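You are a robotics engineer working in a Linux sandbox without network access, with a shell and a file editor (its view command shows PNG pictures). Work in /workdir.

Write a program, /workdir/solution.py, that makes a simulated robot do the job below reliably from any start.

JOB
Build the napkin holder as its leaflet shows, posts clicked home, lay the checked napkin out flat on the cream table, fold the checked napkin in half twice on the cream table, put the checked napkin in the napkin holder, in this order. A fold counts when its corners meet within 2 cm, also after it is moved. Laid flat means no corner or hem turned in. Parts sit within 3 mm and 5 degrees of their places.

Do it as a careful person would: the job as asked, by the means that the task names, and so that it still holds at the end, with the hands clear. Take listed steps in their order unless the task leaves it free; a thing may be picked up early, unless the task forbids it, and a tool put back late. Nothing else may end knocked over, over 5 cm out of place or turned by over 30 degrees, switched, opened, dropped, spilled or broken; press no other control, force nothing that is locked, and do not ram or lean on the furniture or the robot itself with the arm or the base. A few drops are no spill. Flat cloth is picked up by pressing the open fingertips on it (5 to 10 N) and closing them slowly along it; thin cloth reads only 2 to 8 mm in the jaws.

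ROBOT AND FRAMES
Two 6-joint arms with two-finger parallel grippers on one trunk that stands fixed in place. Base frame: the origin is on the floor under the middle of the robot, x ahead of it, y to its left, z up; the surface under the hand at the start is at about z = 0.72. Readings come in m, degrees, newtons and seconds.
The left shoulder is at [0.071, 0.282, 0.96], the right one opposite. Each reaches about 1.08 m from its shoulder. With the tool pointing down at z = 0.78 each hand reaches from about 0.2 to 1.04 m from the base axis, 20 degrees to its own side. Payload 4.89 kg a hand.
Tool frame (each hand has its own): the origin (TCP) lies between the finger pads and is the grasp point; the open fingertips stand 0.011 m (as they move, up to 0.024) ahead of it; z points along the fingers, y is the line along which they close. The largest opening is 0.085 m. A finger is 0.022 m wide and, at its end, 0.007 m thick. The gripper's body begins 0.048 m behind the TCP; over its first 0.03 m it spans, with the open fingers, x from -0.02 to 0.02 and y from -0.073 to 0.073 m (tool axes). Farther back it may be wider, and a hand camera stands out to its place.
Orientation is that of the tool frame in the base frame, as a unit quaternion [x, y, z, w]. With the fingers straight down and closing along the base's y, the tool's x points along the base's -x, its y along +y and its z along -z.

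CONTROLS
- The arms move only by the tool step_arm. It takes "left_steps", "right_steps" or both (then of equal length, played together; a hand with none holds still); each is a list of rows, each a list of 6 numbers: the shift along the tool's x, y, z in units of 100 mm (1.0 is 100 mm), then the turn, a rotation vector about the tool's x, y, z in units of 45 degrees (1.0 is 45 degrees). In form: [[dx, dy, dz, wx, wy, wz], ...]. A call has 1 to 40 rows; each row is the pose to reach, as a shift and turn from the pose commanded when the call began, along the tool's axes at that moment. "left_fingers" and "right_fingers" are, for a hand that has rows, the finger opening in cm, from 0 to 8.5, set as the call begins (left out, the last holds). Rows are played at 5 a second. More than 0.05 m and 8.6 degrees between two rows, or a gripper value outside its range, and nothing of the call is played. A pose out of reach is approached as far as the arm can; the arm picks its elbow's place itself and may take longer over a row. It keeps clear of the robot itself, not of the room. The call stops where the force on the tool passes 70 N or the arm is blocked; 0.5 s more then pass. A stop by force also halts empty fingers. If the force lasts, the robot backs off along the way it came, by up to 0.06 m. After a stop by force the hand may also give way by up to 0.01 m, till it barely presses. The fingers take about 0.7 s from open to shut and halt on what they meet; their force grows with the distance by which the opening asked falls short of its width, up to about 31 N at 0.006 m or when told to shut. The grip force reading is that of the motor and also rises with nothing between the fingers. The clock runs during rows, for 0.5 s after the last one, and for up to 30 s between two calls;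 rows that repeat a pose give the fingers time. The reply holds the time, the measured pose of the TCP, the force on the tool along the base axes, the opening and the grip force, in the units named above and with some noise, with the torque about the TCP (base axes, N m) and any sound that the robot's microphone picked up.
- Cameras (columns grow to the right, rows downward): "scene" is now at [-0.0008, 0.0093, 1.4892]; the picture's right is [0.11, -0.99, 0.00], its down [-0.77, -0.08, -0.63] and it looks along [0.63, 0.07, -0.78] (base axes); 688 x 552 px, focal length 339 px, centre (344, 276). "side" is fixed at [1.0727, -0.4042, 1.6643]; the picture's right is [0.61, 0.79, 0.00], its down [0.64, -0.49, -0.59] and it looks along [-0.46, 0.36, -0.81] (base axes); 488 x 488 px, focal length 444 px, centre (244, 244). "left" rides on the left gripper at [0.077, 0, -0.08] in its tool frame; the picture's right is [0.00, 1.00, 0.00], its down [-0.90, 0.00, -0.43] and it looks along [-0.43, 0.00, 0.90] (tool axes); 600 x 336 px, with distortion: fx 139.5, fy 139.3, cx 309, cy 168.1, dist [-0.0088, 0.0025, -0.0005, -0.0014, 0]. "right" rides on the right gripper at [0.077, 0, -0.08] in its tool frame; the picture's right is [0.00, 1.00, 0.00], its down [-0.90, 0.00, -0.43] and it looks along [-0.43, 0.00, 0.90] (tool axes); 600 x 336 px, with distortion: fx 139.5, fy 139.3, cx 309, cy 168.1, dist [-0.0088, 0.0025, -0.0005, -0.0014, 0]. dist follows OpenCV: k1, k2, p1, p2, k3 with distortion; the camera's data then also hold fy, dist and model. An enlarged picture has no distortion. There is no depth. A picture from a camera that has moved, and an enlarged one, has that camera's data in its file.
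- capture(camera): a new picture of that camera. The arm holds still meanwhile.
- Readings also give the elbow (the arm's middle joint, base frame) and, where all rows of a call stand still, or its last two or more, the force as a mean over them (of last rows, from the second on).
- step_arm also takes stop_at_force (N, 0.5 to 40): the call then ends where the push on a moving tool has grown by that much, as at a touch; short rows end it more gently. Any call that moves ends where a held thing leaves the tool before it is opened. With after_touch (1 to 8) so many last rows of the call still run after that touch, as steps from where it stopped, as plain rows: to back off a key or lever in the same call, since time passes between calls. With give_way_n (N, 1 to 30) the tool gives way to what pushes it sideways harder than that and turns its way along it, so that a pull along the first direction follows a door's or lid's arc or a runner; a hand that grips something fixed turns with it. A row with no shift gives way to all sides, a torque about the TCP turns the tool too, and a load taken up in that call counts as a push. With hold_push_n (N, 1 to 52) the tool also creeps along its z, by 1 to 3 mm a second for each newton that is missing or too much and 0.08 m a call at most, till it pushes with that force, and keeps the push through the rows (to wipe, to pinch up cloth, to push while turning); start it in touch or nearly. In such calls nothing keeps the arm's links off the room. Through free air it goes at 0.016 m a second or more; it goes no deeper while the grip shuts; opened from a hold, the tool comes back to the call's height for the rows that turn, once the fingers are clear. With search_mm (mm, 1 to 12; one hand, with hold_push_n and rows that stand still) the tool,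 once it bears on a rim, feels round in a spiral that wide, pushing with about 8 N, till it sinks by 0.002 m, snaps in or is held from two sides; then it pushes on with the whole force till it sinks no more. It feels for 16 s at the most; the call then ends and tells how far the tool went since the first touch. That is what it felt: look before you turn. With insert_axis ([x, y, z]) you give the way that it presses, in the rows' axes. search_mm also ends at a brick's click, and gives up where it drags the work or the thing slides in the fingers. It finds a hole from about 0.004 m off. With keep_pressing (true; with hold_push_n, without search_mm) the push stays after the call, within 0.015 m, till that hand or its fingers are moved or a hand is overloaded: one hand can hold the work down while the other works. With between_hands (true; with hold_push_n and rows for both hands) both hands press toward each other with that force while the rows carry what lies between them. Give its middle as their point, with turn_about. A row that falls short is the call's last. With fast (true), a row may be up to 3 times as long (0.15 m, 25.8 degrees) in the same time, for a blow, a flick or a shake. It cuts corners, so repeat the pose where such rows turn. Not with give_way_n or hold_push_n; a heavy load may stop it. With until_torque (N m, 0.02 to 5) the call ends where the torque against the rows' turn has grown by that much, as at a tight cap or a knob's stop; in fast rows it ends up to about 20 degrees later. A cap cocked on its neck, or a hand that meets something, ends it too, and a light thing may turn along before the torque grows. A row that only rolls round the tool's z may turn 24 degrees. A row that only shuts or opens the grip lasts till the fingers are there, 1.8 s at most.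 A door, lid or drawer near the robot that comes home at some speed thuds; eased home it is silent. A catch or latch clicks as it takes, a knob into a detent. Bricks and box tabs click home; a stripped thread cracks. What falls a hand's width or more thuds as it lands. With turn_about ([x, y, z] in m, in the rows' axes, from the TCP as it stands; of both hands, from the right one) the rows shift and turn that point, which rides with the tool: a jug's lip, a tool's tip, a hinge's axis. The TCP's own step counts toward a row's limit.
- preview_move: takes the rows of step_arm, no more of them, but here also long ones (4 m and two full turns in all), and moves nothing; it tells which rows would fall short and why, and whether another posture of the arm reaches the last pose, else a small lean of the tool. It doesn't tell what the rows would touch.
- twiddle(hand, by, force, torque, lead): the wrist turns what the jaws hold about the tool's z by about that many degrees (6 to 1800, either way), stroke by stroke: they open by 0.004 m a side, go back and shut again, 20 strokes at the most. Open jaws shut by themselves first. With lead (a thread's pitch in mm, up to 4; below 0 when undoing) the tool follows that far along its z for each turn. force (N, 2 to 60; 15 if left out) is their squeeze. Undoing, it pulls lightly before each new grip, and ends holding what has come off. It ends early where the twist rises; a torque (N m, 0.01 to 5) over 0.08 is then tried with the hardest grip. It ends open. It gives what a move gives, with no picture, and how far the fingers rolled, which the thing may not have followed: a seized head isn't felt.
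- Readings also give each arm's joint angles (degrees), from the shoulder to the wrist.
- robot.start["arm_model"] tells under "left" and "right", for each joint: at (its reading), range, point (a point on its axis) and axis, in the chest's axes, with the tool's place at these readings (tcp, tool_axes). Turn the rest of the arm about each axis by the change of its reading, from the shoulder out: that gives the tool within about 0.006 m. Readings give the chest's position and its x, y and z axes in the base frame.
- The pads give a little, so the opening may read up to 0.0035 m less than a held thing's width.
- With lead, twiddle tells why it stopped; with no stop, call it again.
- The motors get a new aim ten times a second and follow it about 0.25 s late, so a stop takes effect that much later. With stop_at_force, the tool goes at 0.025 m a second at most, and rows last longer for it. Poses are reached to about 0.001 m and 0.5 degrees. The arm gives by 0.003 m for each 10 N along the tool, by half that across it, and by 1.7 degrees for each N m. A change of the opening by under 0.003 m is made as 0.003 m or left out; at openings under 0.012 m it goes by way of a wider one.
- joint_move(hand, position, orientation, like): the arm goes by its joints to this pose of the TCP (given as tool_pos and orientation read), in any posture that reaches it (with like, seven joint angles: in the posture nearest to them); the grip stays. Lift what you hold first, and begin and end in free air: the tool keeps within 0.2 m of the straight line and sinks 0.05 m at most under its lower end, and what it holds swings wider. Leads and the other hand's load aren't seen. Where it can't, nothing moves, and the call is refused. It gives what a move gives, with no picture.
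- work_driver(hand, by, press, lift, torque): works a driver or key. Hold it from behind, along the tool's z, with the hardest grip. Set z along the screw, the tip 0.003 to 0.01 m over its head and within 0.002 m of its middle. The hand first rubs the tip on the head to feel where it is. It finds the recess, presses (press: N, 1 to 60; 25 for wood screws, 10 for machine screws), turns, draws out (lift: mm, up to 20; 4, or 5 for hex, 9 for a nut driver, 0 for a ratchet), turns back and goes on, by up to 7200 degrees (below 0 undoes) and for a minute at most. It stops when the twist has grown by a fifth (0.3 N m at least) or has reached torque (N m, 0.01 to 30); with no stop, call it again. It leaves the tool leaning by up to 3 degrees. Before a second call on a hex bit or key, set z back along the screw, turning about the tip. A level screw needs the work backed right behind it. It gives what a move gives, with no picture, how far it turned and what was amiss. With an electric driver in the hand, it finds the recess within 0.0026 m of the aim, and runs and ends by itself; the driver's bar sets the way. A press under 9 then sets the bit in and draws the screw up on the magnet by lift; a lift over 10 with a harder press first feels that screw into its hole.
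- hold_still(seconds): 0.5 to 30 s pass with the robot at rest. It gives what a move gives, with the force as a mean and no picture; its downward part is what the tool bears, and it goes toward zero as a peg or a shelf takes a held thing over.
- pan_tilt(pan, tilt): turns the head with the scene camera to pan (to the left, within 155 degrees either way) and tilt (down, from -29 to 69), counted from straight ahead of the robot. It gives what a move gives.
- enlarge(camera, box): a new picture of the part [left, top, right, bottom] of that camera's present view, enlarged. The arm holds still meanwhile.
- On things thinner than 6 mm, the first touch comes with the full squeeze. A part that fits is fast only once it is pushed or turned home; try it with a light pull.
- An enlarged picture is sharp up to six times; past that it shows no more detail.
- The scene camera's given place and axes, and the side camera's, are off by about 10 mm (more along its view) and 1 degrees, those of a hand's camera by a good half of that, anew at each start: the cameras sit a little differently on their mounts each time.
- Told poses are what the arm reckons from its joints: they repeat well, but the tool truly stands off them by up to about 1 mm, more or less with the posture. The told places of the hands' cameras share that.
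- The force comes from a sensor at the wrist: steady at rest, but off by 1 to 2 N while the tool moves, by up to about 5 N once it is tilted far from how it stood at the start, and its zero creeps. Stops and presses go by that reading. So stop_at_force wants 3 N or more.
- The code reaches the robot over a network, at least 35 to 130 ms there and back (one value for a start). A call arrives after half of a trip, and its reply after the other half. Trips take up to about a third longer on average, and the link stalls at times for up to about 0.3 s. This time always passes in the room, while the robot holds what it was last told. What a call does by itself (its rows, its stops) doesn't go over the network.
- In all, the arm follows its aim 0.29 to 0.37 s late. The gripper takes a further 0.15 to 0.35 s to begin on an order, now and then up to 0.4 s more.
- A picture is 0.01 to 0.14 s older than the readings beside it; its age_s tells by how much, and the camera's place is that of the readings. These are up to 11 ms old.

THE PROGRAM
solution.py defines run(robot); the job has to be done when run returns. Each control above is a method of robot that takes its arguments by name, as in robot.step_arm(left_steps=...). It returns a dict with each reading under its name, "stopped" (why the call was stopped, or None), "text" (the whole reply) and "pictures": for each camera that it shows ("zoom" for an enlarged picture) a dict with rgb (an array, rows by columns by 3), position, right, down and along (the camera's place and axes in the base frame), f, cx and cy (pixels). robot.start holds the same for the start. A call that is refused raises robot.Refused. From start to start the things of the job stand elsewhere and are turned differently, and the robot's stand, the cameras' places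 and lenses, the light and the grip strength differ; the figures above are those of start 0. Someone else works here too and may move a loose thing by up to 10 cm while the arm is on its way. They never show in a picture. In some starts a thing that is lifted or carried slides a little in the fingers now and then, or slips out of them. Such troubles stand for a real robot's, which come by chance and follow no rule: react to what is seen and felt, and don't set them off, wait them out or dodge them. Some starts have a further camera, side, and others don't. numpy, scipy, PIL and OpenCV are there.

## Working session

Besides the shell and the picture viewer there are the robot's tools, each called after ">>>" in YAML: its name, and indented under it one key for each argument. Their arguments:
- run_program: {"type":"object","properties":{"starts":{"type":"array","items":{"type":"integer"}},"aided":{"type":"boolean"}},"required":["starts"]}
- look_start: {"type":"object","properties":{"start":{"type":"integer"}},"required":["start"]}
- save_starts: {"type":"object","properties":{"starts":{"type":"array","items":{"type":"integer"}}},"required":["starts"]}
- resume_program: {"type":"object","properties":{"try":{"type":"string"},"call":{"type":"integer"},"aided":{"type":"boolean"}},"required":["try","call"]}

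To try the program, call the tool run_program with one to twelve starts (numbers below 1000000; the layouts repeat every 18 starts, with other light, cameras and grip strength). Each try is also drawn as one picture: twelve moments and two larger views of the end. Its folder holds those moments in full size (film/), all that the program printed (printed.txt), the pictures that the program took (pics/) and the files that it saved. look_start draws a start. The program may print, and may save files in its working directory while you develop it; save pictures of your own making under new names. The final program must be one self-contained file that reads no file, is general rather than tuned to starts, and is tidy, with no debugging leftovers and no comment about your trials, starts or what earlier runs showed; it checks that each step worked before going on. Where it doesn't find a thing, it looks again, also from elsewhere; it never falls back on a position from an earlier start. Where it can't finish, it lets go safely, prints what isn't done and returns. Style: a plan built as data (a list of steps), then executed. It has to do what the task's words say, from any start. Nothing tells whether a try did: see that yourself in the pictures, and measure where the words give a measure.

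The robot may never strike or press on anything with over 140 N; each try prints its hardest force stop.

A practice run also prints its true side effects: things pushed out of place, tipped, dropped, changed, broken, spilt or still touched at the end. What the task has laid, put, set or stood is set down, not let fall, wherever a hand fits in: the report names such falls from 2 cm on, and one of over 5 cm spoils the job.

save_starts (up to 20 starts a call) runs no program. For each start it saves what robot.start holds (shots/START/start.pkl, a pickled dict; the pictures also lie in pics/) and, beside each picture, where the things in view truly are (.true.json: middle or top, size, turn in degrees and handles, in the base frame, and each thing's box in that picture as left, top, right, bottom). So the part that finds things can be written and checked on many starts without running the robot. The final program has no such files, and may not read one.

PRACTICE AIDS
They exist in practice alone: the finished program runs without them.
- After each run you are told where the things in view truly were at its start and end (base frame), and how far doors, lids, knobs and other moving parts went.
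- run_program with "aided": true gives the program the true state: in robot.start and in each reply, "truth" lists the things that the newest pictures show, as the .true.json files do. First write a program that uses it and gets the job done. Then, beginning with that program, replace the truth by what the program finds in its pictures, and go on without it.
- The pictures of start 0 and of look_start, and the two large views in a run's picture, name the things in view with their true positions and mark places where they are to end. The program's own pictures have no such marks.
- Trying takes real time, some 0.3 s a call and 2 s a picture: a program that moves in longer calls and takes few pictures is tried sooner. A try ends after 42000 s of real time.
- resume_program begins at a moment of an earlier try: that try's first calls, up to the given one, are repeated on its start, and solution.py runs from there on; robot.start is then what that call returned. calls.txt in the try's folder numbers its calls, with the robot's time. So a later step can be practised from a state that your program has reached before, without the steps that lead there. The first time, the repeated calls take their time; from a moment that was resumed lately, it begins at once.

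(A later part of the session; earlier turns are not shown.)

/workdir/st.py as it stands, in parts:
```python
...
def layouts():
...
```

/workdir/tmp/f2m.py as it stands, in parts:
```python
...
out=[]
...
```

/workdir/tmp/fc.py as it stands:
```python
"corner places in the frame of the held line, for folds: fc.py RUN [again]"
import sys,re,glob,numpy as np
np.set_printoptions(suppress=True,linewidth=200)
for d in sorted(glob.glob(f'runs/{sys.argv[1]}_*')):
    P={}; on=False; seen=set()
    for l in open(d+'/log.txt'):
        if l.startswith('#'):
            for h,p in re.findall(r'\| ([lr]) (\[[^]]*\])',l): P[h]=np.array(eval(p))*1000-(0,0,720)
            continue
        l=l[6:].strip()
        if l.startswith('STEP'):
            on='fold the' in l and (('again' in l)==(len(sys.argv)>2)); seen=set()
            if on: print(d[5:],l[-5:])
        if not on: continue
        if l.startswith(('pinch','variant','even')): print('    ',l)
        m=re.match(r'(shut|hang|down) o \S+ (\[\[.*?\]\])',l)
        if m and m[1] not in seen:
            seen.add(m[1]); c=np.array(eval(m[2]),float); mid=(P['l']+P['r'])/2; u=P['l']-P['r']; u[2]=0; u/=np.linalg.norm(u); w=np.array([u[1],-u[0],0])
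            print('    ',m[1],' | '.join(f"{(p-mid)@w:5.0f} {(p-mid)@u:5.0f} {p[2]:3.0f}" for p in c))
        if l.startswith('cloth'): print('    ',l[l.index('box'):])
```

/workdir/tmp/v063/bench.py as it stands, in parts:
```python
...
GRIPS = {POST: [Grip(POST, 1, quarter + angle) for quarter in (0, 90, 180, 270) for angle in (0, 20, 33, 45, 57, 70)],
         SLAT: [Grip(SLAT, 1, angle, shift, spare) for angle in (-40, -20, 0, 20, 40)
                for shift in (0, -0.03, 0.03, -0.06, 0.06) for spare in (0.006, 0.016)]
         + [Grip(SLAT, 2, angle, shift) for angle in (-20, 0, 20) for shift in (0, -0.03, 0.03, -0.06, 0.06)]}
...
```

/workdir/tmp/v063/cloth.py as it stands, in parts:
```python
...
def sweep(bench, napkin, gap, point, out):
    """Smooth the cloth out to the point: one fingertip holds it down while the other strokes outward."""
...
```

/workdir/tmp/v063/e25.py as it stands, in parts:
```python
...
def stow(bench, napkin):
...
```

```bash
cd /workdir && for d in runs/06[0-3]_*; do awk -v D=$d '/>> cloth/{c=$0} /STEP/{p=0} /STEP put the/{p=1; print "== " D; print c} p&&/>> (pinch|cloth|fold|shut|hang|in o)/' $d/log.txt | cut -c1-170; done; STEP="put the" S=260 python3 tmp/f2m.py '06[23]'
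```

```text
== runs/060_start72
   >> cloth 73 #614 a=0.255 box=0.172x0.171 open=0.26 top=0.744  d=[31, 4, 17, 18, 32, 17] z=[7, 1, 1, 7]
   >> pinch [(0.0044, 12.3)]
   >> shut o 0.0044 [[562, -29, 6], [550, -2, 1], [546, -2, 3], [553, -18, 13]] d [30, 4, 20, 16, 32, 20] tool []
   >> hang o 0.0028 [[492, -458, 65], [477, -432, 65], [472, -437, 66], [456, -427, 70]] d [30, 7, 19, 48, 29, 22] tool []
   >> in o 0.0032 [[559, -465, 17], [557, -438, 24], [556, -436, 26], [559, -430, 31]] d [28, 3, 8, 38, 31, 11] tool []
   >> cloth 75 #633 a=0.270 box=0.189x0.174 open=0.25 top=0.764  d=[28, 3, 9, 37, 30, 10] z=[17, 24, 25, 30]
== runs/060_start77
   >> cloth 67 #456 a=0.281 box=0.189x0.186 open=0.27 top=0.743  d=[51, 54, 12, 7, 12, 55] z=[1, 6, 12, 1]
   >> pinch [(0.0029, 27.8)]
   >> shut o 0.0029 [[595, 97, 1], [638, 124, 8], [599, 99, 11], [594, 90, 1]] d [51, 46, 14, 7, 11, 56] tool []
   >> hang o 0.0029 [[557, -331, 62], [576, -345, 80], [519, -311, 82], [554, -337, 71]] d [30, 66, 45, 11, 47, 25] tool []
   >> in o 0.0029 [[625, -316, 13], [630, -340, 13], [648, -296, 13], [630, -319, 14]] d [25, 48, 29, 6, 30, 21] tool []
   >> cloth 69 #475 a=0.287 box=0.189x0.187 open=0.26 top=0.761  d=[23, 47, 29, 5, 30, 20] z=[13, 13, 13, 14]
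== runs/062_start89
   >> cloth 119 #1091 a=0.272 box=0.184x0.174 open=0.27 top=0.748  d=[19, 20, 20, 22, 33, 3] z=[1, 1, 20, 1]
   >> fold [('r', [0.763, 0.021], 90, 3)]
   >> pinch [(0.002, 22.0)]
   >> shut o 0.002 [[577, -47, 1], [593, -59, 1], [605, -62, 21], [594, -60, 1]] d [20, 24, 23, 21, 38, 1] tool []
   >> hang o 0.002 [[531, -412, 0], [527, -414, 17], [550, -458, 36], [563, -412, 1]] d [18, 53, 59, 32, 61, 39] tool []
   >> in o 0.002 [[606, -431, 58], [608, -430, 44], [630, -479, 25], [606, -437, 32]] d [14, 57, 49, 27, 63, 14] tool []
   >> cloth 121 #1111 a=0.263 box=0.178x0.177 open=0.26 top=0.778  d=[14, 55, 47, 27, 61, 14] z=[58, 44, 26, 32]
   >> cloth 122 #1118 a=0.267 box=0.179x0.179 open=0.26 top=0.777  d=[14, 57, 50, 27, 63, 14] z=[57, 43, 26, 31]
== runs/062_start92
   >> cloth 91 #734 a=0.272 box=0.192x0.175 open=0.27 top=0.751  d=[17, 8, 57, 39, 18, 55] z=[4, 1, 1, 14]
   >> fold [('r', [0.691, -0.04], 7, 3)]
   >> pinch [(0.0032, 11.2)]
   >> shut o 0.0032 [[738, 121, 3], [749, 109, 1], [754, 116, 1], [705, 138, 14]] d [16, 9, 55, 39, 17, 54] tool []
   >> hang o 0.0032 [[807, -264, 41], [791, -270, 30], [807, -265, 43], [781, -253, 13]] d [20, 21, 41, 40, 2, 26] tool []
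   >> in o 0.0032 [[807, -334, 13], [794, -331, 13], [809, -336, 13], [779, -307, 26]] d [13, 16, 44, 41, 3, 31] tool []
   >> cloth 93 #753 a=0.251 box=0.180x0.167 open=0.25 top=0.768  d=[13, 16, 44, 41, 4, 31] z=[13, 13, 13, 26]
   >> cloth 94 #760 a=0.262 box=0.188x0.169 open=0.26 top=0.766  d=[13, 18, 46, 40, 6, 31] z=[14, 13, 13, 26]
== runs/062_start93
   >> cloth 100 #830 a=0.276 box=0.187x0.182 open=0.28 top=0.736  d=[33, 8, 44, 45, 38, 43] z=[1, 1, 6, 1]
   >> fold [('r', [0.718, 0.031], 85, 3)]
   >> pinch [(0.0031, 6.9)]
   >> shut o 0.0031 [[558, 105, 2], [564, 134, 1], [569, 139, 6], [603, 115, 1]] d [30, 9, 42, 46, 36, 43] tool []
   >> hang o 0.0027 [[500, -363, 2], [513, -360, 1], [501, -334, 7], [553, -344, 20]] d [13, 29, 55, 59, 29, 47] tool []
   >> in o 0.0027 [[555, -358, 29], [555, -340, 33], [557, -324, 26], [558, -339, 14]] d [18, 18, 19, 24, 34, 19] tool []
   >> cloth 102 #850 a=0.247 box=0.173x0.163 open=0.24 top=0.768  d=[18, 17, 19, 24, 34, 18] z=[29, 33, 27, 15]
   >> cloth 103 #857 a=0.251 box=0.178x0.162 open=0.25 top=0.757  d=[19, 18, 20, 24, 35, 18] z=[29, 32, 26, 14]
== runs/063_start102
   >> cloth 82 #565 a=0.268 box=0.197x0.171 open=0.26 top=0.758  d=[14, 45, 26, 32, 56, 23] z=[6, 3, 3, 1]
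   >> fold [('r', [0.796, 0.025], -78, 3)]
   >> pinch [(0.0029, 15.2)]
   >> shut o 0.0029 [[614, 54, 6], [627, 54, 3], [659, 87, 3], [639, 76, 1]] d [13, 46, 23, 34, 56, 25] tool []
   >> hang o 0.0029 [[619, -326, 15], [624, -332, 13], [647, -292, 64], [628, -318, 35]] d [8, 69, 43, 23, 66, 26] tool []
   >> in o 0.0029 [[684, -322, 17], [686, -324, 14], [740, -288, 18], [704, -314, 17]] d [4, 65, 44, 22, 66, 21] tool []
   >> cloth 84 #586 a=0.265 box=0.191x0.179 open=0.26 top=0.761  d=[5, 65, 46, 21, 66, 19] z=[16, 13, 18, 16]
   >> cloth 85 #594 a=0.270 box=0.190x0.186 open=0.27 top=0.762  d=[6, 65, 35, 31, 66, 30] z=[18, 14, 18, 17]
== runs/063_start105
   >> cloth 90 #573 a=0.263 box=0.176x0.175 open=0.26 top=0.744  d=[6, 21, 25, 15, 24, 11] z=[5, 1, 1, 1]
   >> fold [('r', [0.834, 0.018], -86, 3)]
   >> pinch [(0.0024, 43.2)]
   >> shut o 0.0024 [[688, -76, 4], [690, -72, 1], [682, -53, 1], [702, -68, 1]] d [5, 21, 25, 16, 24, 13] tool []
   >> hang o 0.0024 [[672, -495, 38], [678, -488, 33], [688, -480, 24], [684, -469, 11]] d [10, 16, 17, 39, 26, 30] tool []
   >> in o 0.0024 [[756, -497, 19], [758, -493, 13], [752, -485, 13], [741, -480, 13]] d [7, 10, 12, 23, 14, 21] tool []
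   >> cloth 92 #594 a=0.255 box=0.178x0.168 open=0.25 top=0.762  d=[7, 10, 12, 23, 13, 21] z=[19, 13, 13, 13]
   >> cloth 93 #602 a=0.261 box=0.178x0.176 open=0.26 top=0.755  d=[7, 18, 12, 32, 21, 30] z=[19, 13, 13, 13]
== runs/063_start96
   >> cloth 81 #582 a=0.256 box=0.184x0.160 open=0.25 top=0.761  d=[21, 6, 17, 27, 23, 12] z=[3, 4, 4, 1]
   >> fold [('r', [0.692, 0.038], -90, 3)]
   >> pinch [(0.0029, 31.9)]
   >> shut o 0.0029 [[516, -26, 3], [538, -31, 4], [541, -24, 4], [538, -41, 1]] d [23, 8, 18, 27, 25, 10] tool []
   >> hang o 0.0029 [[465, -452, 3], [479, -452, 30], [480, -453, 41], [490, -424, 16]] d [30, 11, 40, 40, 41, 33] tool []
   >> in o 0.0029 [[528, -462, 16], [557, -460, 14], [564, -459, 15], [527, -444, 13]] d [29, 7, 40, 18, 36, 34] tool []
   >> cloth 83 #603 a=0.247 box=0.183x0.154 open=0.24 top=0.761  d=[29, 7, 40, 18, 36, 34] z=[16, 14, 15, 13]
   >> cloth 84 #611 a=0.246 box=0.185x0.153 open=0.24 top=0.756  d=[29, 8, 41, 18, 37, 34] z=[16, 14, 15, 13]
== runs/063_start97
   >> cloth 82 #488 a=0.253 box=0.173x0.167 open=0.26 top=0.753  d=[9, 40, 36, 14, 35, 9] z=[1, 3, 1, 1]
   >> fold [('l', [0.467, 0.202], -65, 3)]
   >> pinch [(0.0029, 17.0)]
   >> shut o 0.0029 [[594, 330, 1], [599, 323, 3], [556, 328, 1], [591, 315, 1]] d [9, 43, 37, 15, 38, 11] tool []
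   >> hang o 0.0029 [[364, 35, 15], [375, 43, 12], [395, 16, 14], [357, 26, 15]] d [14, 34, 39, 11, 36, 25] tool []
   >> in o 0.0029 [[365, -26, 15], [375, -20, 20], [407, -32, 13], [357, -32, 13]] d [13, 35, 50, 10, 42, 23] tool []
   >> cloth 84 #510 a=0.241 box=0.170x0.168 open=0.24 top=0.764  d=[13, 35, 50, 10, 42, 23] z=[15, 20, 13, 13]
   >> cloth 85 #520 a=0.244 box=0.174x0.166 open=0.24 top=0.762  d=[11, 36, 50, 9, 43, 20] z=[15, 19, 13, 13]
== runs/063_start99
   >> cloth 78 #523 a=0.277 box=0.192x0.180 open=0.28 top=0.745  d=[16, 66, 28, 30, 57, 40] z=[1, 5, 1, 5]
   >> fold [('r', [0.545, 0.057], -88, 3)]
   >> pinch [(0.0023, 30.5)]
   >> shut o 0.0023 [[359, 115, 1], [361, 99, 4], [406, 149, 1], [383, 135, 4]] d [16, 67, 27, 31, 58, 42] tool []
   >> hang o 0.0023 [[324, -236, 1], [320, -247, 1], [345, -276, 13], [316, -223, 22]] d [12, 40, 61, 26, 47, 32] tool []
   >> in o 0.0023 [[371, -222, 13], [372, -234, 15], [390, -268, 13], [394, -212, 18]] d [12, 39, 56, 26, 50, 31] tool []
   >> cloth 80 #547 a=0.253 box=0.178x0.169 open=0.25 top=0.766  d=[12, 39, 57, 26, 51, 31] z=[13, 15, 13, 18]
   >> cloth 81 #557 a=0.256 box=0.183x0.168 open=0.25 top=0.756  d=[12, 39, 59, 30, 50, 35] z=[13, 15, 13, 19]
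```

View /workdir/tmp/out.png

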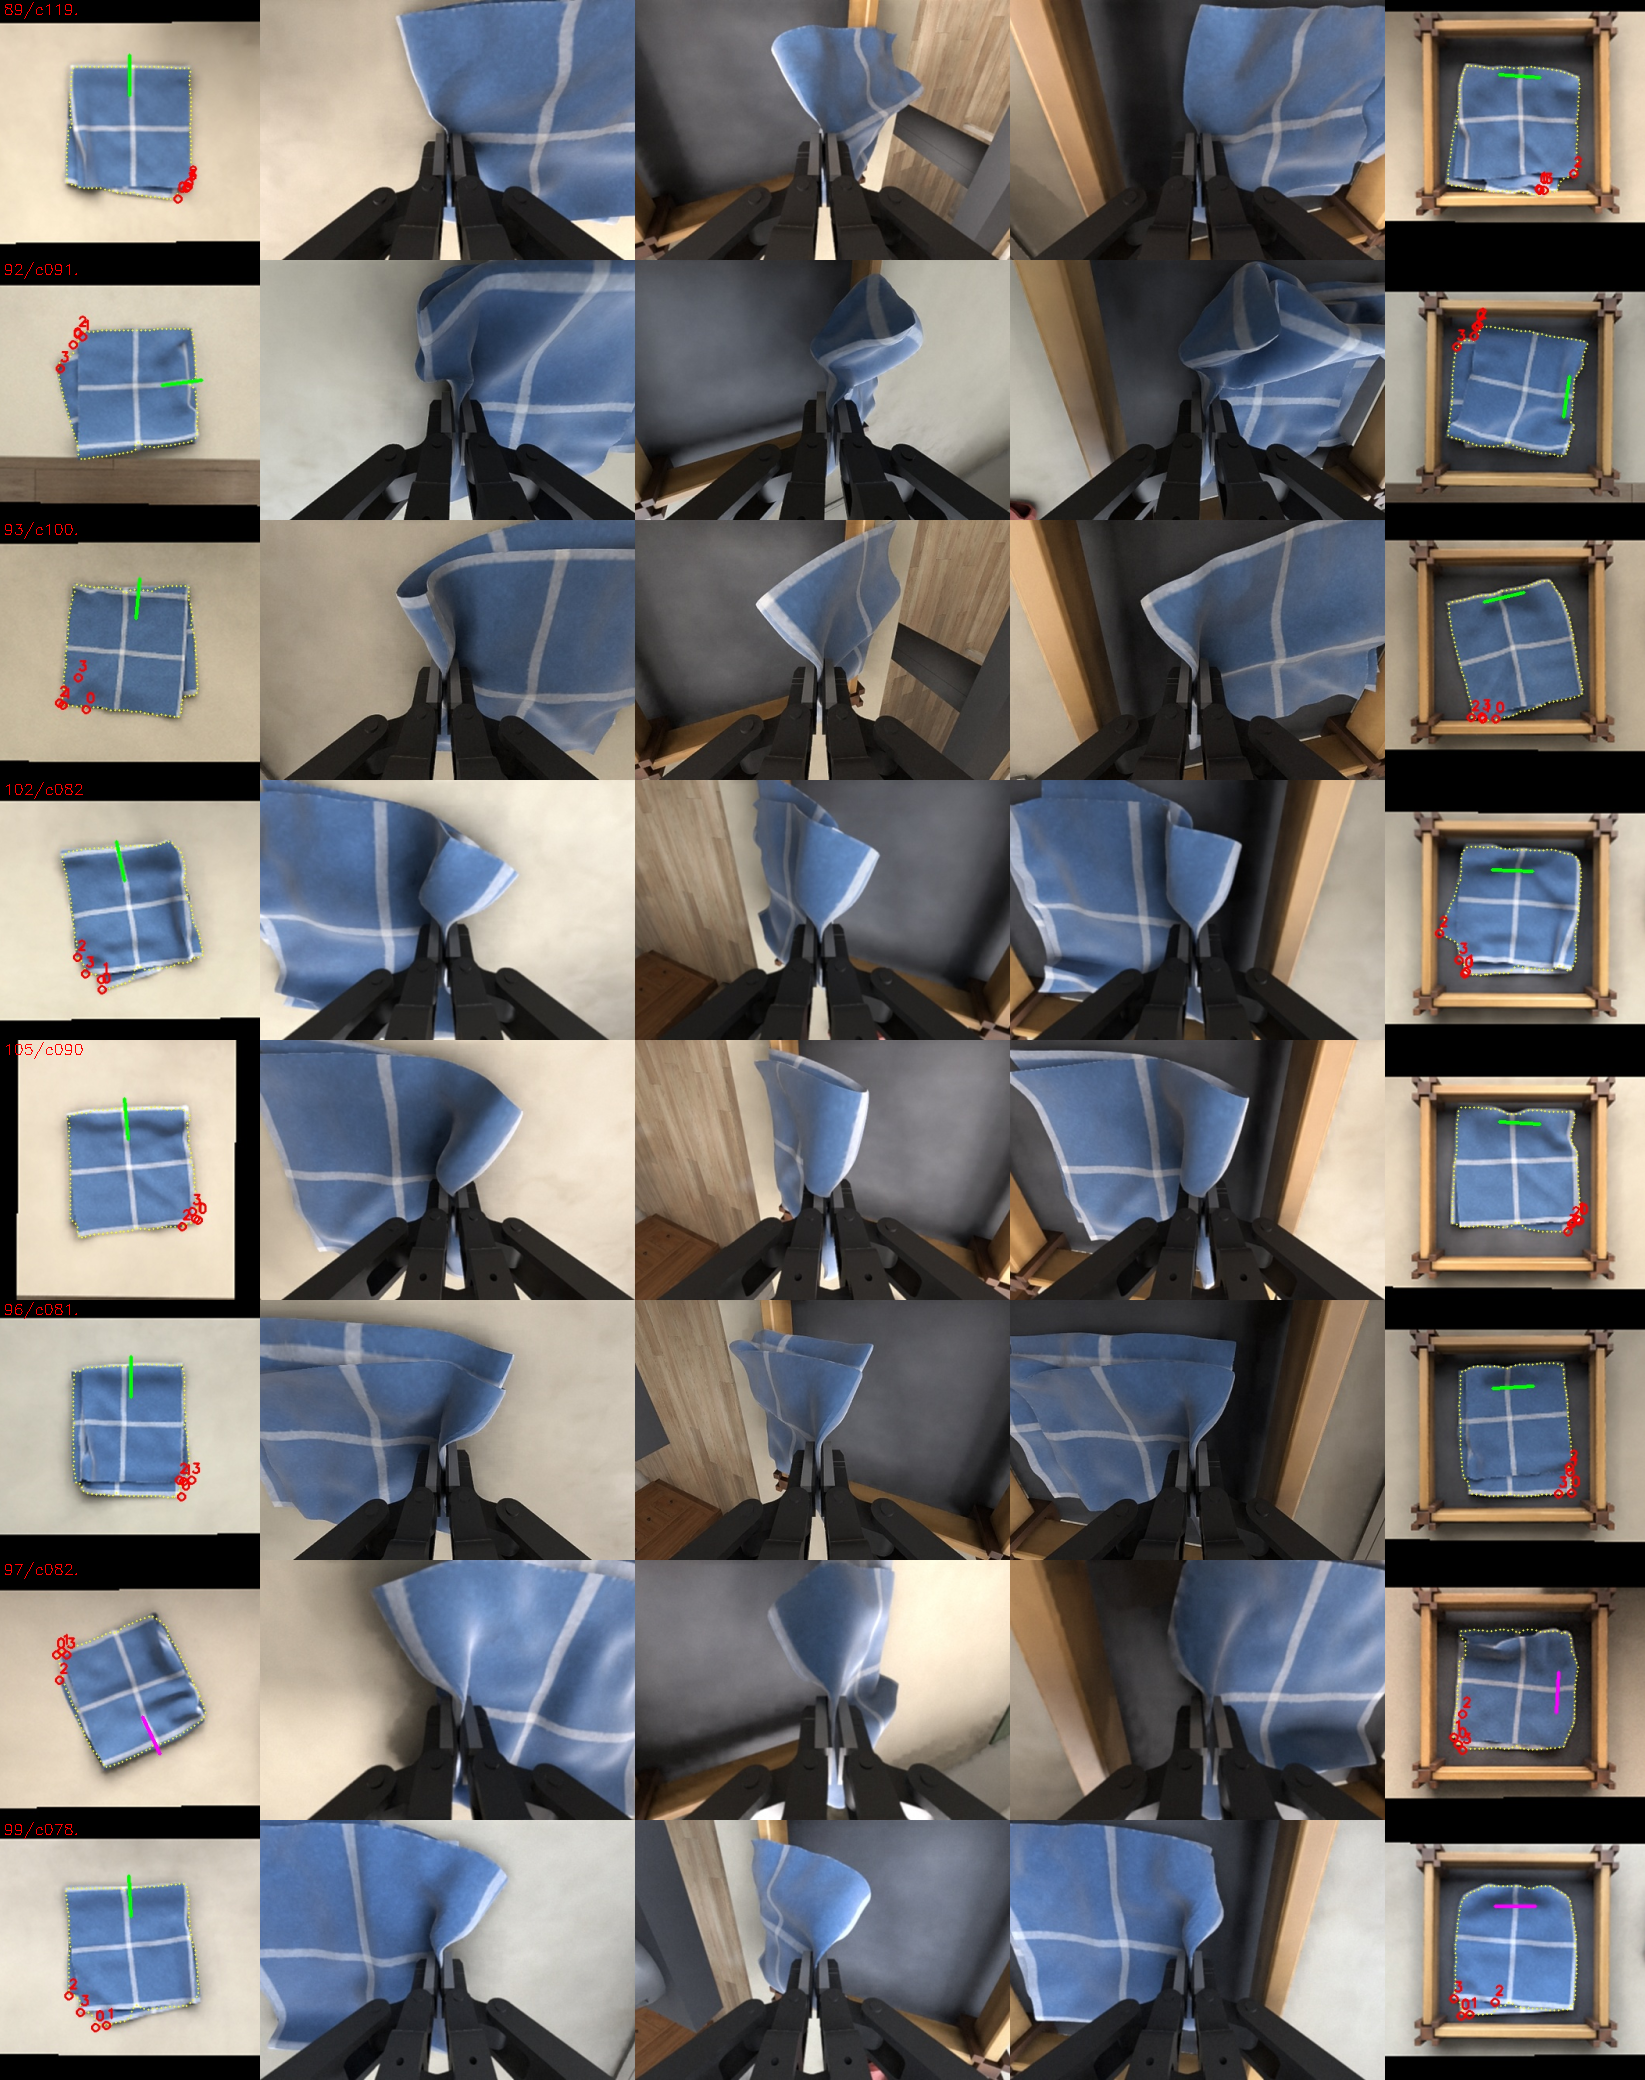

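```bash
cd /workdir
cat src/room.py src/rs.py; sed -n 95,243p src/core.py
```

```text
# ---------------------------------------------------------------- a place for the napkin

def bare_cells(view, plan):
    """Where the view shows smooth table or the napkin."""
    maps = colour_maps(view)
    grain = np.hypot(*np.gradient(cv2.GaussianBlur(view.logs[..., 1], (0, 0), 0.8)))
    napkin = ndimage.binary_opening(plan.draw(view, maps["napkin"]) > 0.5, iterations=2)
    smooth = plan.draw(view, maps["table"] * ramp(grain, 0.05, 0.025)) > 0.5
    return ndimage.binary_opening(smooth | ndimage.binary_dilation(napkin, iterations=10), np.ones((13, 13)))


def survey(bench):
    """Find how far the things behind the holder reach; tells how far the holder can slide to the right."""
    holder = bench.holder[:3, 3]
    plan = Plan(holder, 0.9, 0.005)
    places = plan.grid()
    free = on_holder(bench, places, 0.035)
    for y in (-0.35, 0, 0.4):
        view = look_down(bench, at_height(holder + LEFT * y, TABLE), 0.5)
        free |= bare_cells(view, plan)
        dbg(view, 'map')
    taken = ~ndimage.binary_closing(free, iterations=3) & (inside(bench.table, places) > 0.04)
    taken = places[ndimage.binary_opening(taken, np.ones((5, 5)))] - holder
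    behind = taken[(taken[:, 0] > 0.12) & (taken[:, 0] < 0.26) & (np.abs(taken[:, 1]) < 0.45)] + holder
    if len(behind):
        bench.back, bench.back_end = max(bench.back, behind[:, 0].min()), behind[:, 1].max() + 0.02
    beside = taken[(np.abs(taken[:, 0]) < 0.1) & (taken[:, 1] < 0)]
    return min(0.45, -beside[:, 1].max(initial=-1) - SLAB.half[0] - 0.02)


def leeway(points, blocks):
    """How far the points on the table stay from the blocks."""
    return room_around(np.c_[points[:, :2], np.full(len(points), TABLE + 0.01), np.zeros(len(points))], blocks)


def clearance(bench, points, blocks):
    """How far the points on the table stay from its edge and from the blocks."""
    return min(inside(bench.table, points).min(), leeway(points, blocks))


def rim_of(middle, along, length, width):
    """Points round a rectangle whose length lies along that way."""
    spots = np.array([(a, b) for a in (-0.5, 0, 0.5) for b in (-0.5, 0, 0.5)])
    return middle + spots @ (along * length, np.cross(UP, along) * width)


def strain(bench, spot):
    """How awkward it is for the arms to work on a napkin that is spread out about the spot."""
    total = 0.0
    for hand, side in SIDES.items():
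        near, far = (norm(at_height(spot + vec(x, side * SIDE / 2, 0) - bench.rig.arms[hand].root, 0))
                     for x in (-SIDE / 2, SIDE / 2))
        total += (max(0, far - 0.8) / 0.1) ** 2 + (max(0, 0.45 - near) / 0.07) ** 2
    return total + (max(0, 0.57 - spot[0]) / 0.06) ** 2 + (max(0, abs(spot[1]) - 0.05) / 0.12) ** 2


def make_room(bench):
    """Choose a free spot for the napkin that both hands reach, and slide the holder to the right of it."""
    bench.heap = None
    check_holder(bench)
    run, holder, blocks = survey(bench), bench.holder[:3, 3], bench.fixtures()[1:]

    def cost(spot):
        shift = max(0, holder[1] - spot[1] + 0.43)
        spare = clearance(bench, rim_of(spot, AHEAD, SIDE, SIDE + 0.08), blocks)
        if spare < 0.01 or shift > run + 0.07:
            return np.inf
        return strain(bench, spot) + shift + 20 * max(0, shift - run) + 40 * max(0, 0.035 - spare)

    bench.spot = min(Plan(holder, 0.6, 0.015).grid().reshape(-1, 3), key=cost)
    if cost(bench.spot) == np.inf:
        raise Trouble("there is no room on the table for the napkin")
    shift = min(run, holder[1] - bench.spot[1] + 0.43)
    note('room', bench.spot, 'run', run, 'shift', shift, 'back', bench.back, bench.back_end, 'holder', holder)
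    if shift > 0.025:
        pull_holder(bench, RIGHT_SLAT, -LEFT * shift - AHEAD * min(0.03, shift / 4))
class Revived:
    def __init__(self, robot, start): self._r, self.start = robot, start
    def __getattr__(self, n): return getattr(self._r, n)
def revive(robot, run, number):
    "a Bench as it was at picture `number` of that run"
    s = pickle.load(open(f'/workdir/runs/{run}/d{number:03d}_state.pk', 'rb'))
    start = dict(pickle.load(open('/workdir/shots/0/start.pkl', 'rb'))); start.update({k: v for k, v in robot.start.items() if k != 'pictures'})
    if 'eyes' not in s:
        start['pictures'] = {h: robot.capture(camera=h)['pictures'][h] for h in HANDS}
    bench = Bench(Revived(robot, start))
    if 'eyes' in s:
        for h in HANDS:
            e = bench.eyes[h]; e.mount, e.trim, e.white, e.lens.f, e.lens.centre = s['eyes'][h]
        bench.fitted = {k: POST if k[0] == 'post' else SLAT for k in s['fitted']}
        for k, v in s['more'].items(): setattr(bench, k, v)
    else:
        for l in open(f'/workdir/runs/{run}/log.txt'):
            if '>> calib' in l:
                bench.eyes[l.split()[2]].trim = jolted(np.eye(4), np.array(l.split('[')[1].split(']')[0].split(), float) / 1000)
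        bench.fitted = {k: POST if k[0] == 'post' else SLAT for k in SEATS}
    bench.table, bench.holder, bench.spot, bench.trail = s['table'], s['holder'], s['spot'], s['trail']
    bench.back, bench.back_end = s['back']
    bench.napkin = None if s['middle'] is None else at_height(s['middle'], TABLE)
    return bench
def peek(bench, hand, middle, distance=0.4):
    "picture of the napkin by this hand, leaving the other where it is"
    if 1:
        side = SIDES[hand]
        tool = bench.eyes[hand].aim(middle, distance, facing(0, 0, -side * 25), 0.07)
        bench.travel(hand, tool, fingers=0.085)
        view = bench.eyes[hand].look(area(middle, 0.24, 0))
    napkin, whole = trace(view, middle, lambda p: inside(bench.table, p) > -0.02)
    dbg_cloth(bench, view, napkin, whole)
    return napkin


# ---------------------------------------------------------------- the arms

class Arm:
    """Closed-form inverse kinematics of one arm, elbow up, from the robot's own arm model."""

    def __init__(self, name, start):
        model = start["arm_model"][name]
        points = np.array(model["point"]) + start["chest position"]
        across = unit(model["axis"][1])
        flat = [p - across * (p @ across) for p in points]
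        self.mirror = vec(1, -1 if name == "left" else 1, 1)
        self.root = points[0]
        self.upper, self.fore = norm(flat[3] - flat[1]), norm(flat[4] - flat[3])
        self.side = abs((points[5] - points[0]) @ across)
        self.wrist = abs((points[6] - points[5]) @ unit(model["axis"][5]))
        self.hand = abs((np.array(model["tcp"]) - model["point"][5]) @ unit(model["axis"][6]))
        self.limits = np.delete(np.array(model["range"]), 2, 0)

    def solve(self, frame):
        """Joint angles and the places of shoulder, elbow, forearm's end and two wrist joints."""
        x, z = frame[:3, 0] * self.mirror, frame[:3, 2] * self.mirror
        centre = (frame[:3, 3] - self.root) * self.mirror - z * self.hand
        if np.hypot(*centre[:2]) < self.side + 0.05:
            return None
        pan = heading(centre) - np.degrees(np.arcsin(self.side / np.hypot(*centre[:2])))
        out, across = direction(pan), direction(pan + 90)
        link = unit(np.cross(z, across))
        end = centre - link * self.wrist - across * self.side
        bend = (end @ end - self.upper ** 2 - self.fore ** 2) / (2 * self.upper * self.fore)
        if abs(bend) >= 1:
            return None
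        elbow = np.arccos(bend)
        lift = np.arctan2(end @ out, end[2]) - np.arctan2(self.fore * np.sin(elbow), self.upper + self.fore * bend)
        pitch = np.degrees(lift + elbow) - wrap(np.degrees(np.arctan2(link @ out, link[2])) - 90)
        roll = np.degrees(np.arctan2(np.cross(x, link) @ z, -x @ link))
        angles = vec(pan, np.degrees(lift), np.degrees(elbow), pitch, np.degrees(np.arccos(z @ across)), roll)
        knee = self.upper * (out * np.sin(lift) + UP * np.cos(lift))
        places = np.array([across * self.side, knee, end, end + across * self.side, centre])
        return angles, places * self.mirror + self.root

    def margin(self, frame):
        """Degrees left to the nearest joint limit or singular posture; below 0 if out of reach."""
        solution = self.solve(frame)
        if solution is None:
            return -90.0
        q = solution[0]
        return float(min((q - self.limits[:, 0]).min(), (self.limits[:, 1] - q).min(),
                         q[2] - 10, q[4] - 20, 160 - q[4]))

    def yaw(self, frame):
        """The tool's yaw, counted so that a straight change of it keeps the last joint in range."""
        yaw = swing_and_yaw(frame[:3, :3])[1]
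        solution = self.solve(frame)
        rough = heading(frame[:3, 3] - self.root) if solution is None else \
            (solution[0][0] - solution[0][5]) * self.mirror[1]
        return rough + wrap(yaw - rough)

    def line(self, begin, end):
        """The pose as a function of the share of the way, and the turn in degrees."""
        swings = [swing_and_yaw(f[:3, :3])[0] for f in (begin, end)]
        yaws = [self.yaw(f) for f in (begin, end)]

        def between(s):
            axes = rotation(swings[0] + s * (swings[1] - swings[0])) @ facing(yaws[0] + s * (yaws[1] - yaws[0]))
            return pose(begin[:3, 3] + s * (end[:3, 3] - begin[:3, 3]), axes)

        stops = [between(s)[:3, :3] for s in np.linspace(0, 1, 5)]
        return between, 4 * max(np.degrees(Rotation.from_matrix(a.T @ b).magnitude())
                                for a, b in zip(stops, stops[1:]))


class Rig:
    """The robot's calls, in poses of the base frame."""

    def __init__(self, robot):
        self.robot = robot
        self.state, self.snaps = dict(robot.start), 0
        self.arms = {hand: Arm(hand, robot.start) for hand in HANDS}

    def call(self, name, **arguments):
        reply = getattr(self.robot, name)(**arguments)
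        self.state.update(reply)
        self.snaps += bool(re.search(r"heard:.*(snap|click)", reply["text"]))
        return reply

    def tool(self, hand):
        return pose(self.state[hand + "_tool_pos"], Rotation.from_quat(self.state[hand + "_orientation"]).as_matrix())

    def place(self, hand):
        return np.array(self.state[hand + "_tool_pos"])

    def force(self, hand):
        return np.array(self.state[hand + "_ft_force"])

    def opening(self, hand):
        return self.state[hand + "_opening"]

    def rows(self, paths, speed):
        """Cut the hands' paths, which have equally many stops, into rows that they play together."""
        rows = {hand: [] for hand in paths}
        last = {hand: self.tool(hand) for hand in paths}
        for stops in zip(*paths.values()):
            goal = dict(zip(paths, stops))
            lines = {hand: self.arms[hand].line(last[hand], goal[hand]) for hand in paths}
            count = max(max(norm(goal[h][:3, 3] - last[h][:3, 3]) * 5 / speed, lines[h][1] / 8.2) for h in paths)
            count = max(1, int(np.ceil(count - 0.02)))
            for hand in paths:
                rows[hand] += [lines[hand][0](k / count) for k in range(1, count + 1)]
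            last = goal
        return rows

    def follow(self, paths, speed=0.24, fingers=None, rest=0, **options):
        """Move along straight pieces at `speed` (m/s); `fingers` is an opening in m."""
        rows = self.rows(paths, speed)
        rows = {hand: frames + frames[-1:] * rest for hand, frames in rows.items()}
        origin = {hand: self.tool(hand) for hand in paths}
        for first in range(0, len(next(iter(rows.values()))), 40):
            arguments = dict(options)
            for hand, frames in rows.items():
                steps = [np.linalg.inv(origin[hand]) @ frame for frame in frames[first:first + 40]]
                arguments[hand + "_steps"] = [
                    np.r_[s[:3, 3] * 10, Rotation.from_matrix(s[:3, :3]).as_rotvec() * 4 / np.pi].tolist()
                    for s in steps]
                origin[hand] = origin[hand] @ steps[-1]
                if fingers is not None:
                    arguments[hand + "_fingers"] = 100 * float(fingers)
            reply = self.call("step_arm", **arguments)
            # Cloth that only brushes off a finger ends a call too; the opening tells afterwards what is still held.
            parted = re.search(r"row (\d+).*left the tool", reply["stopped"] or "")
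            if parted:
                return self.follow({hand: frames[first + int(parted[1]) - 1:] for hand, frames in rows.items()}, speed, fingers, **options)
            if reply["stopped"]:
                break
        return reply

    def move(self, hand, *stops, **options):
        return self.follow({hand: stops}, **options)

    def nudge(self, hand, shift, **options):
        return self.move(hand, shifted(self.tool(hand), shift), **options)

    def stay(self, hands, rows=2, fingers=None, **options):
        for hand in [hands] if isinstance(hands, str) else hands:
            options[hand + "_steps"] = [[0.0] * 6] * rows
            if fingers is not None:
                options[hand + "_fingers"] = 100 * float(fingers)
        return self.call("step_arm", **options)
```

```bash
cd /workdir && grep -n "^def " src/build.py && awk '/^def pull_holder/,/^def [a-oq-z]/' src/build.py && awk '/^def check_holder/,/^$/' src/build.py && cat mk.py && grep -n "cloth 7[0-9]\|STEP fold" runs/063_start101/log.txt | cut -c1-200 && awk '/STEP fold the napkin in half [0-9]/{print p; exit} /^#/{p=$0}' runs/063_start101/log.txt && python3 - <<'E'
from st import *
for k,b in layouts().items(): print(k,'spot',b.spot[:2].round(2),'holder',b.holder[:2,3].round(2),'edge',b.table[:,0].min().round(3),'left',b.table[:,1].max().round(2),'back',round(b.back,2),round(b.back_end,2))
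E
```

```text
5:def locate_plate(bench):
20:def nearest_alike(frame, model, symmetries):
24:def calibrate(bench, hand):
47:def get_bearings(bench):
67:def track_holder(bench, views, span=0.006, held=()):
84:def holder_box(bench):
88:def check_holder(bench, hand=None):
99:def holder_shape(seats):
107:def take_stock(bench):
133:def gap_between(first, second):
138:def sight_part(bench, view, part):
151:def close_on(bench, hand, grip, tool):
164:def gripping(rig, hand, grip):
168:def let_go(bench, hand, grip):
174:def pick(bench, part, hand, grip, tool):
193:def check_load(bench):
222:def set_down(bench, frame):
232:def enter_post(bench, seat, seated):
250:def enter_slat(bench, seat, seated):
280:def insert(bench, seat, frame):
301:def press(bench, top, forces, enough):
324:def press_home(bench, seat):
347:def pull_holder(bench, seat, shift):
367:def free_space(bench, shape, frame, blocks):
373:def shoves(bench, part):
391:def shove(bench, parts):
406:def edge_rests(bench, blocks):
414:def hand_overs(bench, part):
437:def stand_up(bench, parts):
465:def urgency(bench, part):
472:def fit_part(bench, seat):
501:def put_back(bench):
511:def sort_out_parts(bench):
def pull_holder(bench, seat, shift):
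    """Slide the holder by the middle of one of its slats."""
    check_holder(bench)
    frame = bench.holder @ SEATS[seat]
    blocks = bench.fixtures()
    cost, hand, grip, tool, _ = best_leg(*[{key: hold for key, hold in holds(bench, SLAT, place, blocks).items() if key[1].centred}
                                           for place in (frame, shifted(frame, shift))])
    if cost == np.inf:
        raise Trouble("no hand reaches the holder's side")
    bench.take_over(hand)
    bench.travel(hand, shifted(tool, UP * 0.06), fingers=grip.width + PLAY)
    close_on(bench, hand, grip, tool)
    start = bench.rig.place(hand)
    bench.rig.nudge(hand, shift, speed=0.06)
    bench.holder = shifted(bench.holder, at_height(bench.rig.place(hand) - start, 0))
    let_go(bench, hand, grip)
    check_holder(bench)
    press_home(bench, seat)


def free_space(bench, shape, frame, blocks):
def check_holder(bench, hand=None):
    """Look at the holder from above, and search for it if it has been moved."""
    for _ in range(2):
        view = bench.view(hand or bench.nearer_hand(bench.holder[:3, 3]), holder_box(bench), 0.36)
        if track_holder(bench, [view], 0.02):
            return view
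        locate_plate(bench)
    raise Trouble("the holder does not show clearly")

#!/usr/bin/env python3
import sys
open('/workdir/solution.py','w').write('\n'.join(open('/workdir/src/'+n+'.py').read() for n in sys.argv[1:]))
compile(open('/workdir/solution.py').read(),'solution.py','exec')
545:   >> cloth 70 #331 a=0.489 box=0.465x0.220 open=0.48 top=0.737  d=[304, 314, 316, 303, 476, 2] z=[-2, 14, 1, 15]
602:   >> cloth 72 #375 a=0.986 box=0.338x0.335 gap=0.012 open=0.94 top=0.735  d=[319, 324, 322, 335, 465, 454] z=[1, 6, 1, -4]
617:   >> cloth 73 #387 a=0.991 box=0.338x0.334 gap=0.009 open=0.95 top=0.731  d=[322, 325, 326, 335, 470, 455] z=[1, 6, 1, 1]
625:   >> STEP fold the napkin in half 1308
665:   >> cloth 76 #420 a=0.472 box=0.342x0.156 open=0.45 top=0.738  d=[334, 11, 335, 13, 345, 324] z=[7, 1, 1, 1]
666:   >> STEP fold the napkin in half again 1445
707:   >> cloth 77 #447 a=0.301 box=0.219x0.196 open=0.3 top=0.746  d=[35, 114, 23, 87, 104, 103] z=[1, 0, 4, 1]
714:   >> cloth 78 #451 a=0.303 box=0.219x0.196 open=0.3 top=0.746  d=[35, 114, 23, 87, 104, 103] z=[1, 0, 4, 1]
740:   >> cloth 79 #470 a=0.459 box=0.413x0.158 open=0.44 top=0.757  d=[174, 177, 208, 213, 17, 384] z=[1, 1, 1, 13]
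904:   >> STEP fold the napkin in half 2680
945:   >> STEP fold the napkin in half again 2839
#394 t=736.7 real=1308 enlarge {'camera': 'right', 'box': [300, 0, 512, 179]} 
0 spot [0.64 0.06] holder [ 0.64 -0.37] edge 0.436 left 0.72 back 0.85 0.03
1 spot [0.73 0.03] holder [ 0.76 -0.39] edge 0.534 left 0.72 back 0.98 0.07
2 spot [0.77 0.03] holder [ 0.71 -0.39] edge 0.586 left 0.71 back 1.05 2.0
3 spot [0.64 0.04] holder [ 0.66 -0.38] edge 0.439 left 0.71 back 0.84 0.17
4 spot [0.63 0.05] holder [ 0.59 -0.38] edge 0.334 left 0.31 back 0.75 -0.23
5 spot [0.68 0.02] holder [ 0.71 -0.4 ] edge 0.481 left 0.67 back 0.9 -0.07
6 spot [0.62 0.05] holder [ 0.61 -0.38] edge 0.385 left 0.57 back 0.79 -0.2
7 spot [0.56 0.24] holder [ 0.44 -0.1 ] edge 0.165 left 0.75 back 0.6 -0.12
8 spot [0.64 0.05] holder [ 0.66 -0.38] edge 0.435 left 0.62 back 0.86 -0.08
9 spot [0.48 0.07] holder [ 0.46 -0.3 ] edge 0.19 left 0.81 back 0.66 0.16
10 spot [0.77 0.01] holder [ 0.82 -0.41] edge 0.581 left 0.37 back 0.98 -0.08
11 spot [0.77 0.02] holder [ 0.81 -0.4 ] edge 0.586 left 0.47 back 1.0 -0.16
12 spot [0.73 0.03] holder [ 0.76 -0.39] edge 0.531 left 0.71 back 0.98 0.05
13 spot [0.81 0.03] holder [ 0.75 -0.4 ] edge 0.63 left 0.71 back 1.05 2.0
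14 spot [ 0.57 -0.02] holder [ 0.59 -0.45] edge 0.32 left 0.21 back 0.77 -0.22
15 spot [0.76 0.02] holder [ 0.81 -0.41] edge 0.585 left 0.61 back 1.0 -0.01
16 spot [0.64 0.16] holder [ 0.51 -0.26] edge 0.284 left 0.66 back 0.72 -0.08
17 spot [0.68 0.03] holder [ 0.71 -0.4 ] edge 0.48 left 0.66 back 0.88 0.01
```

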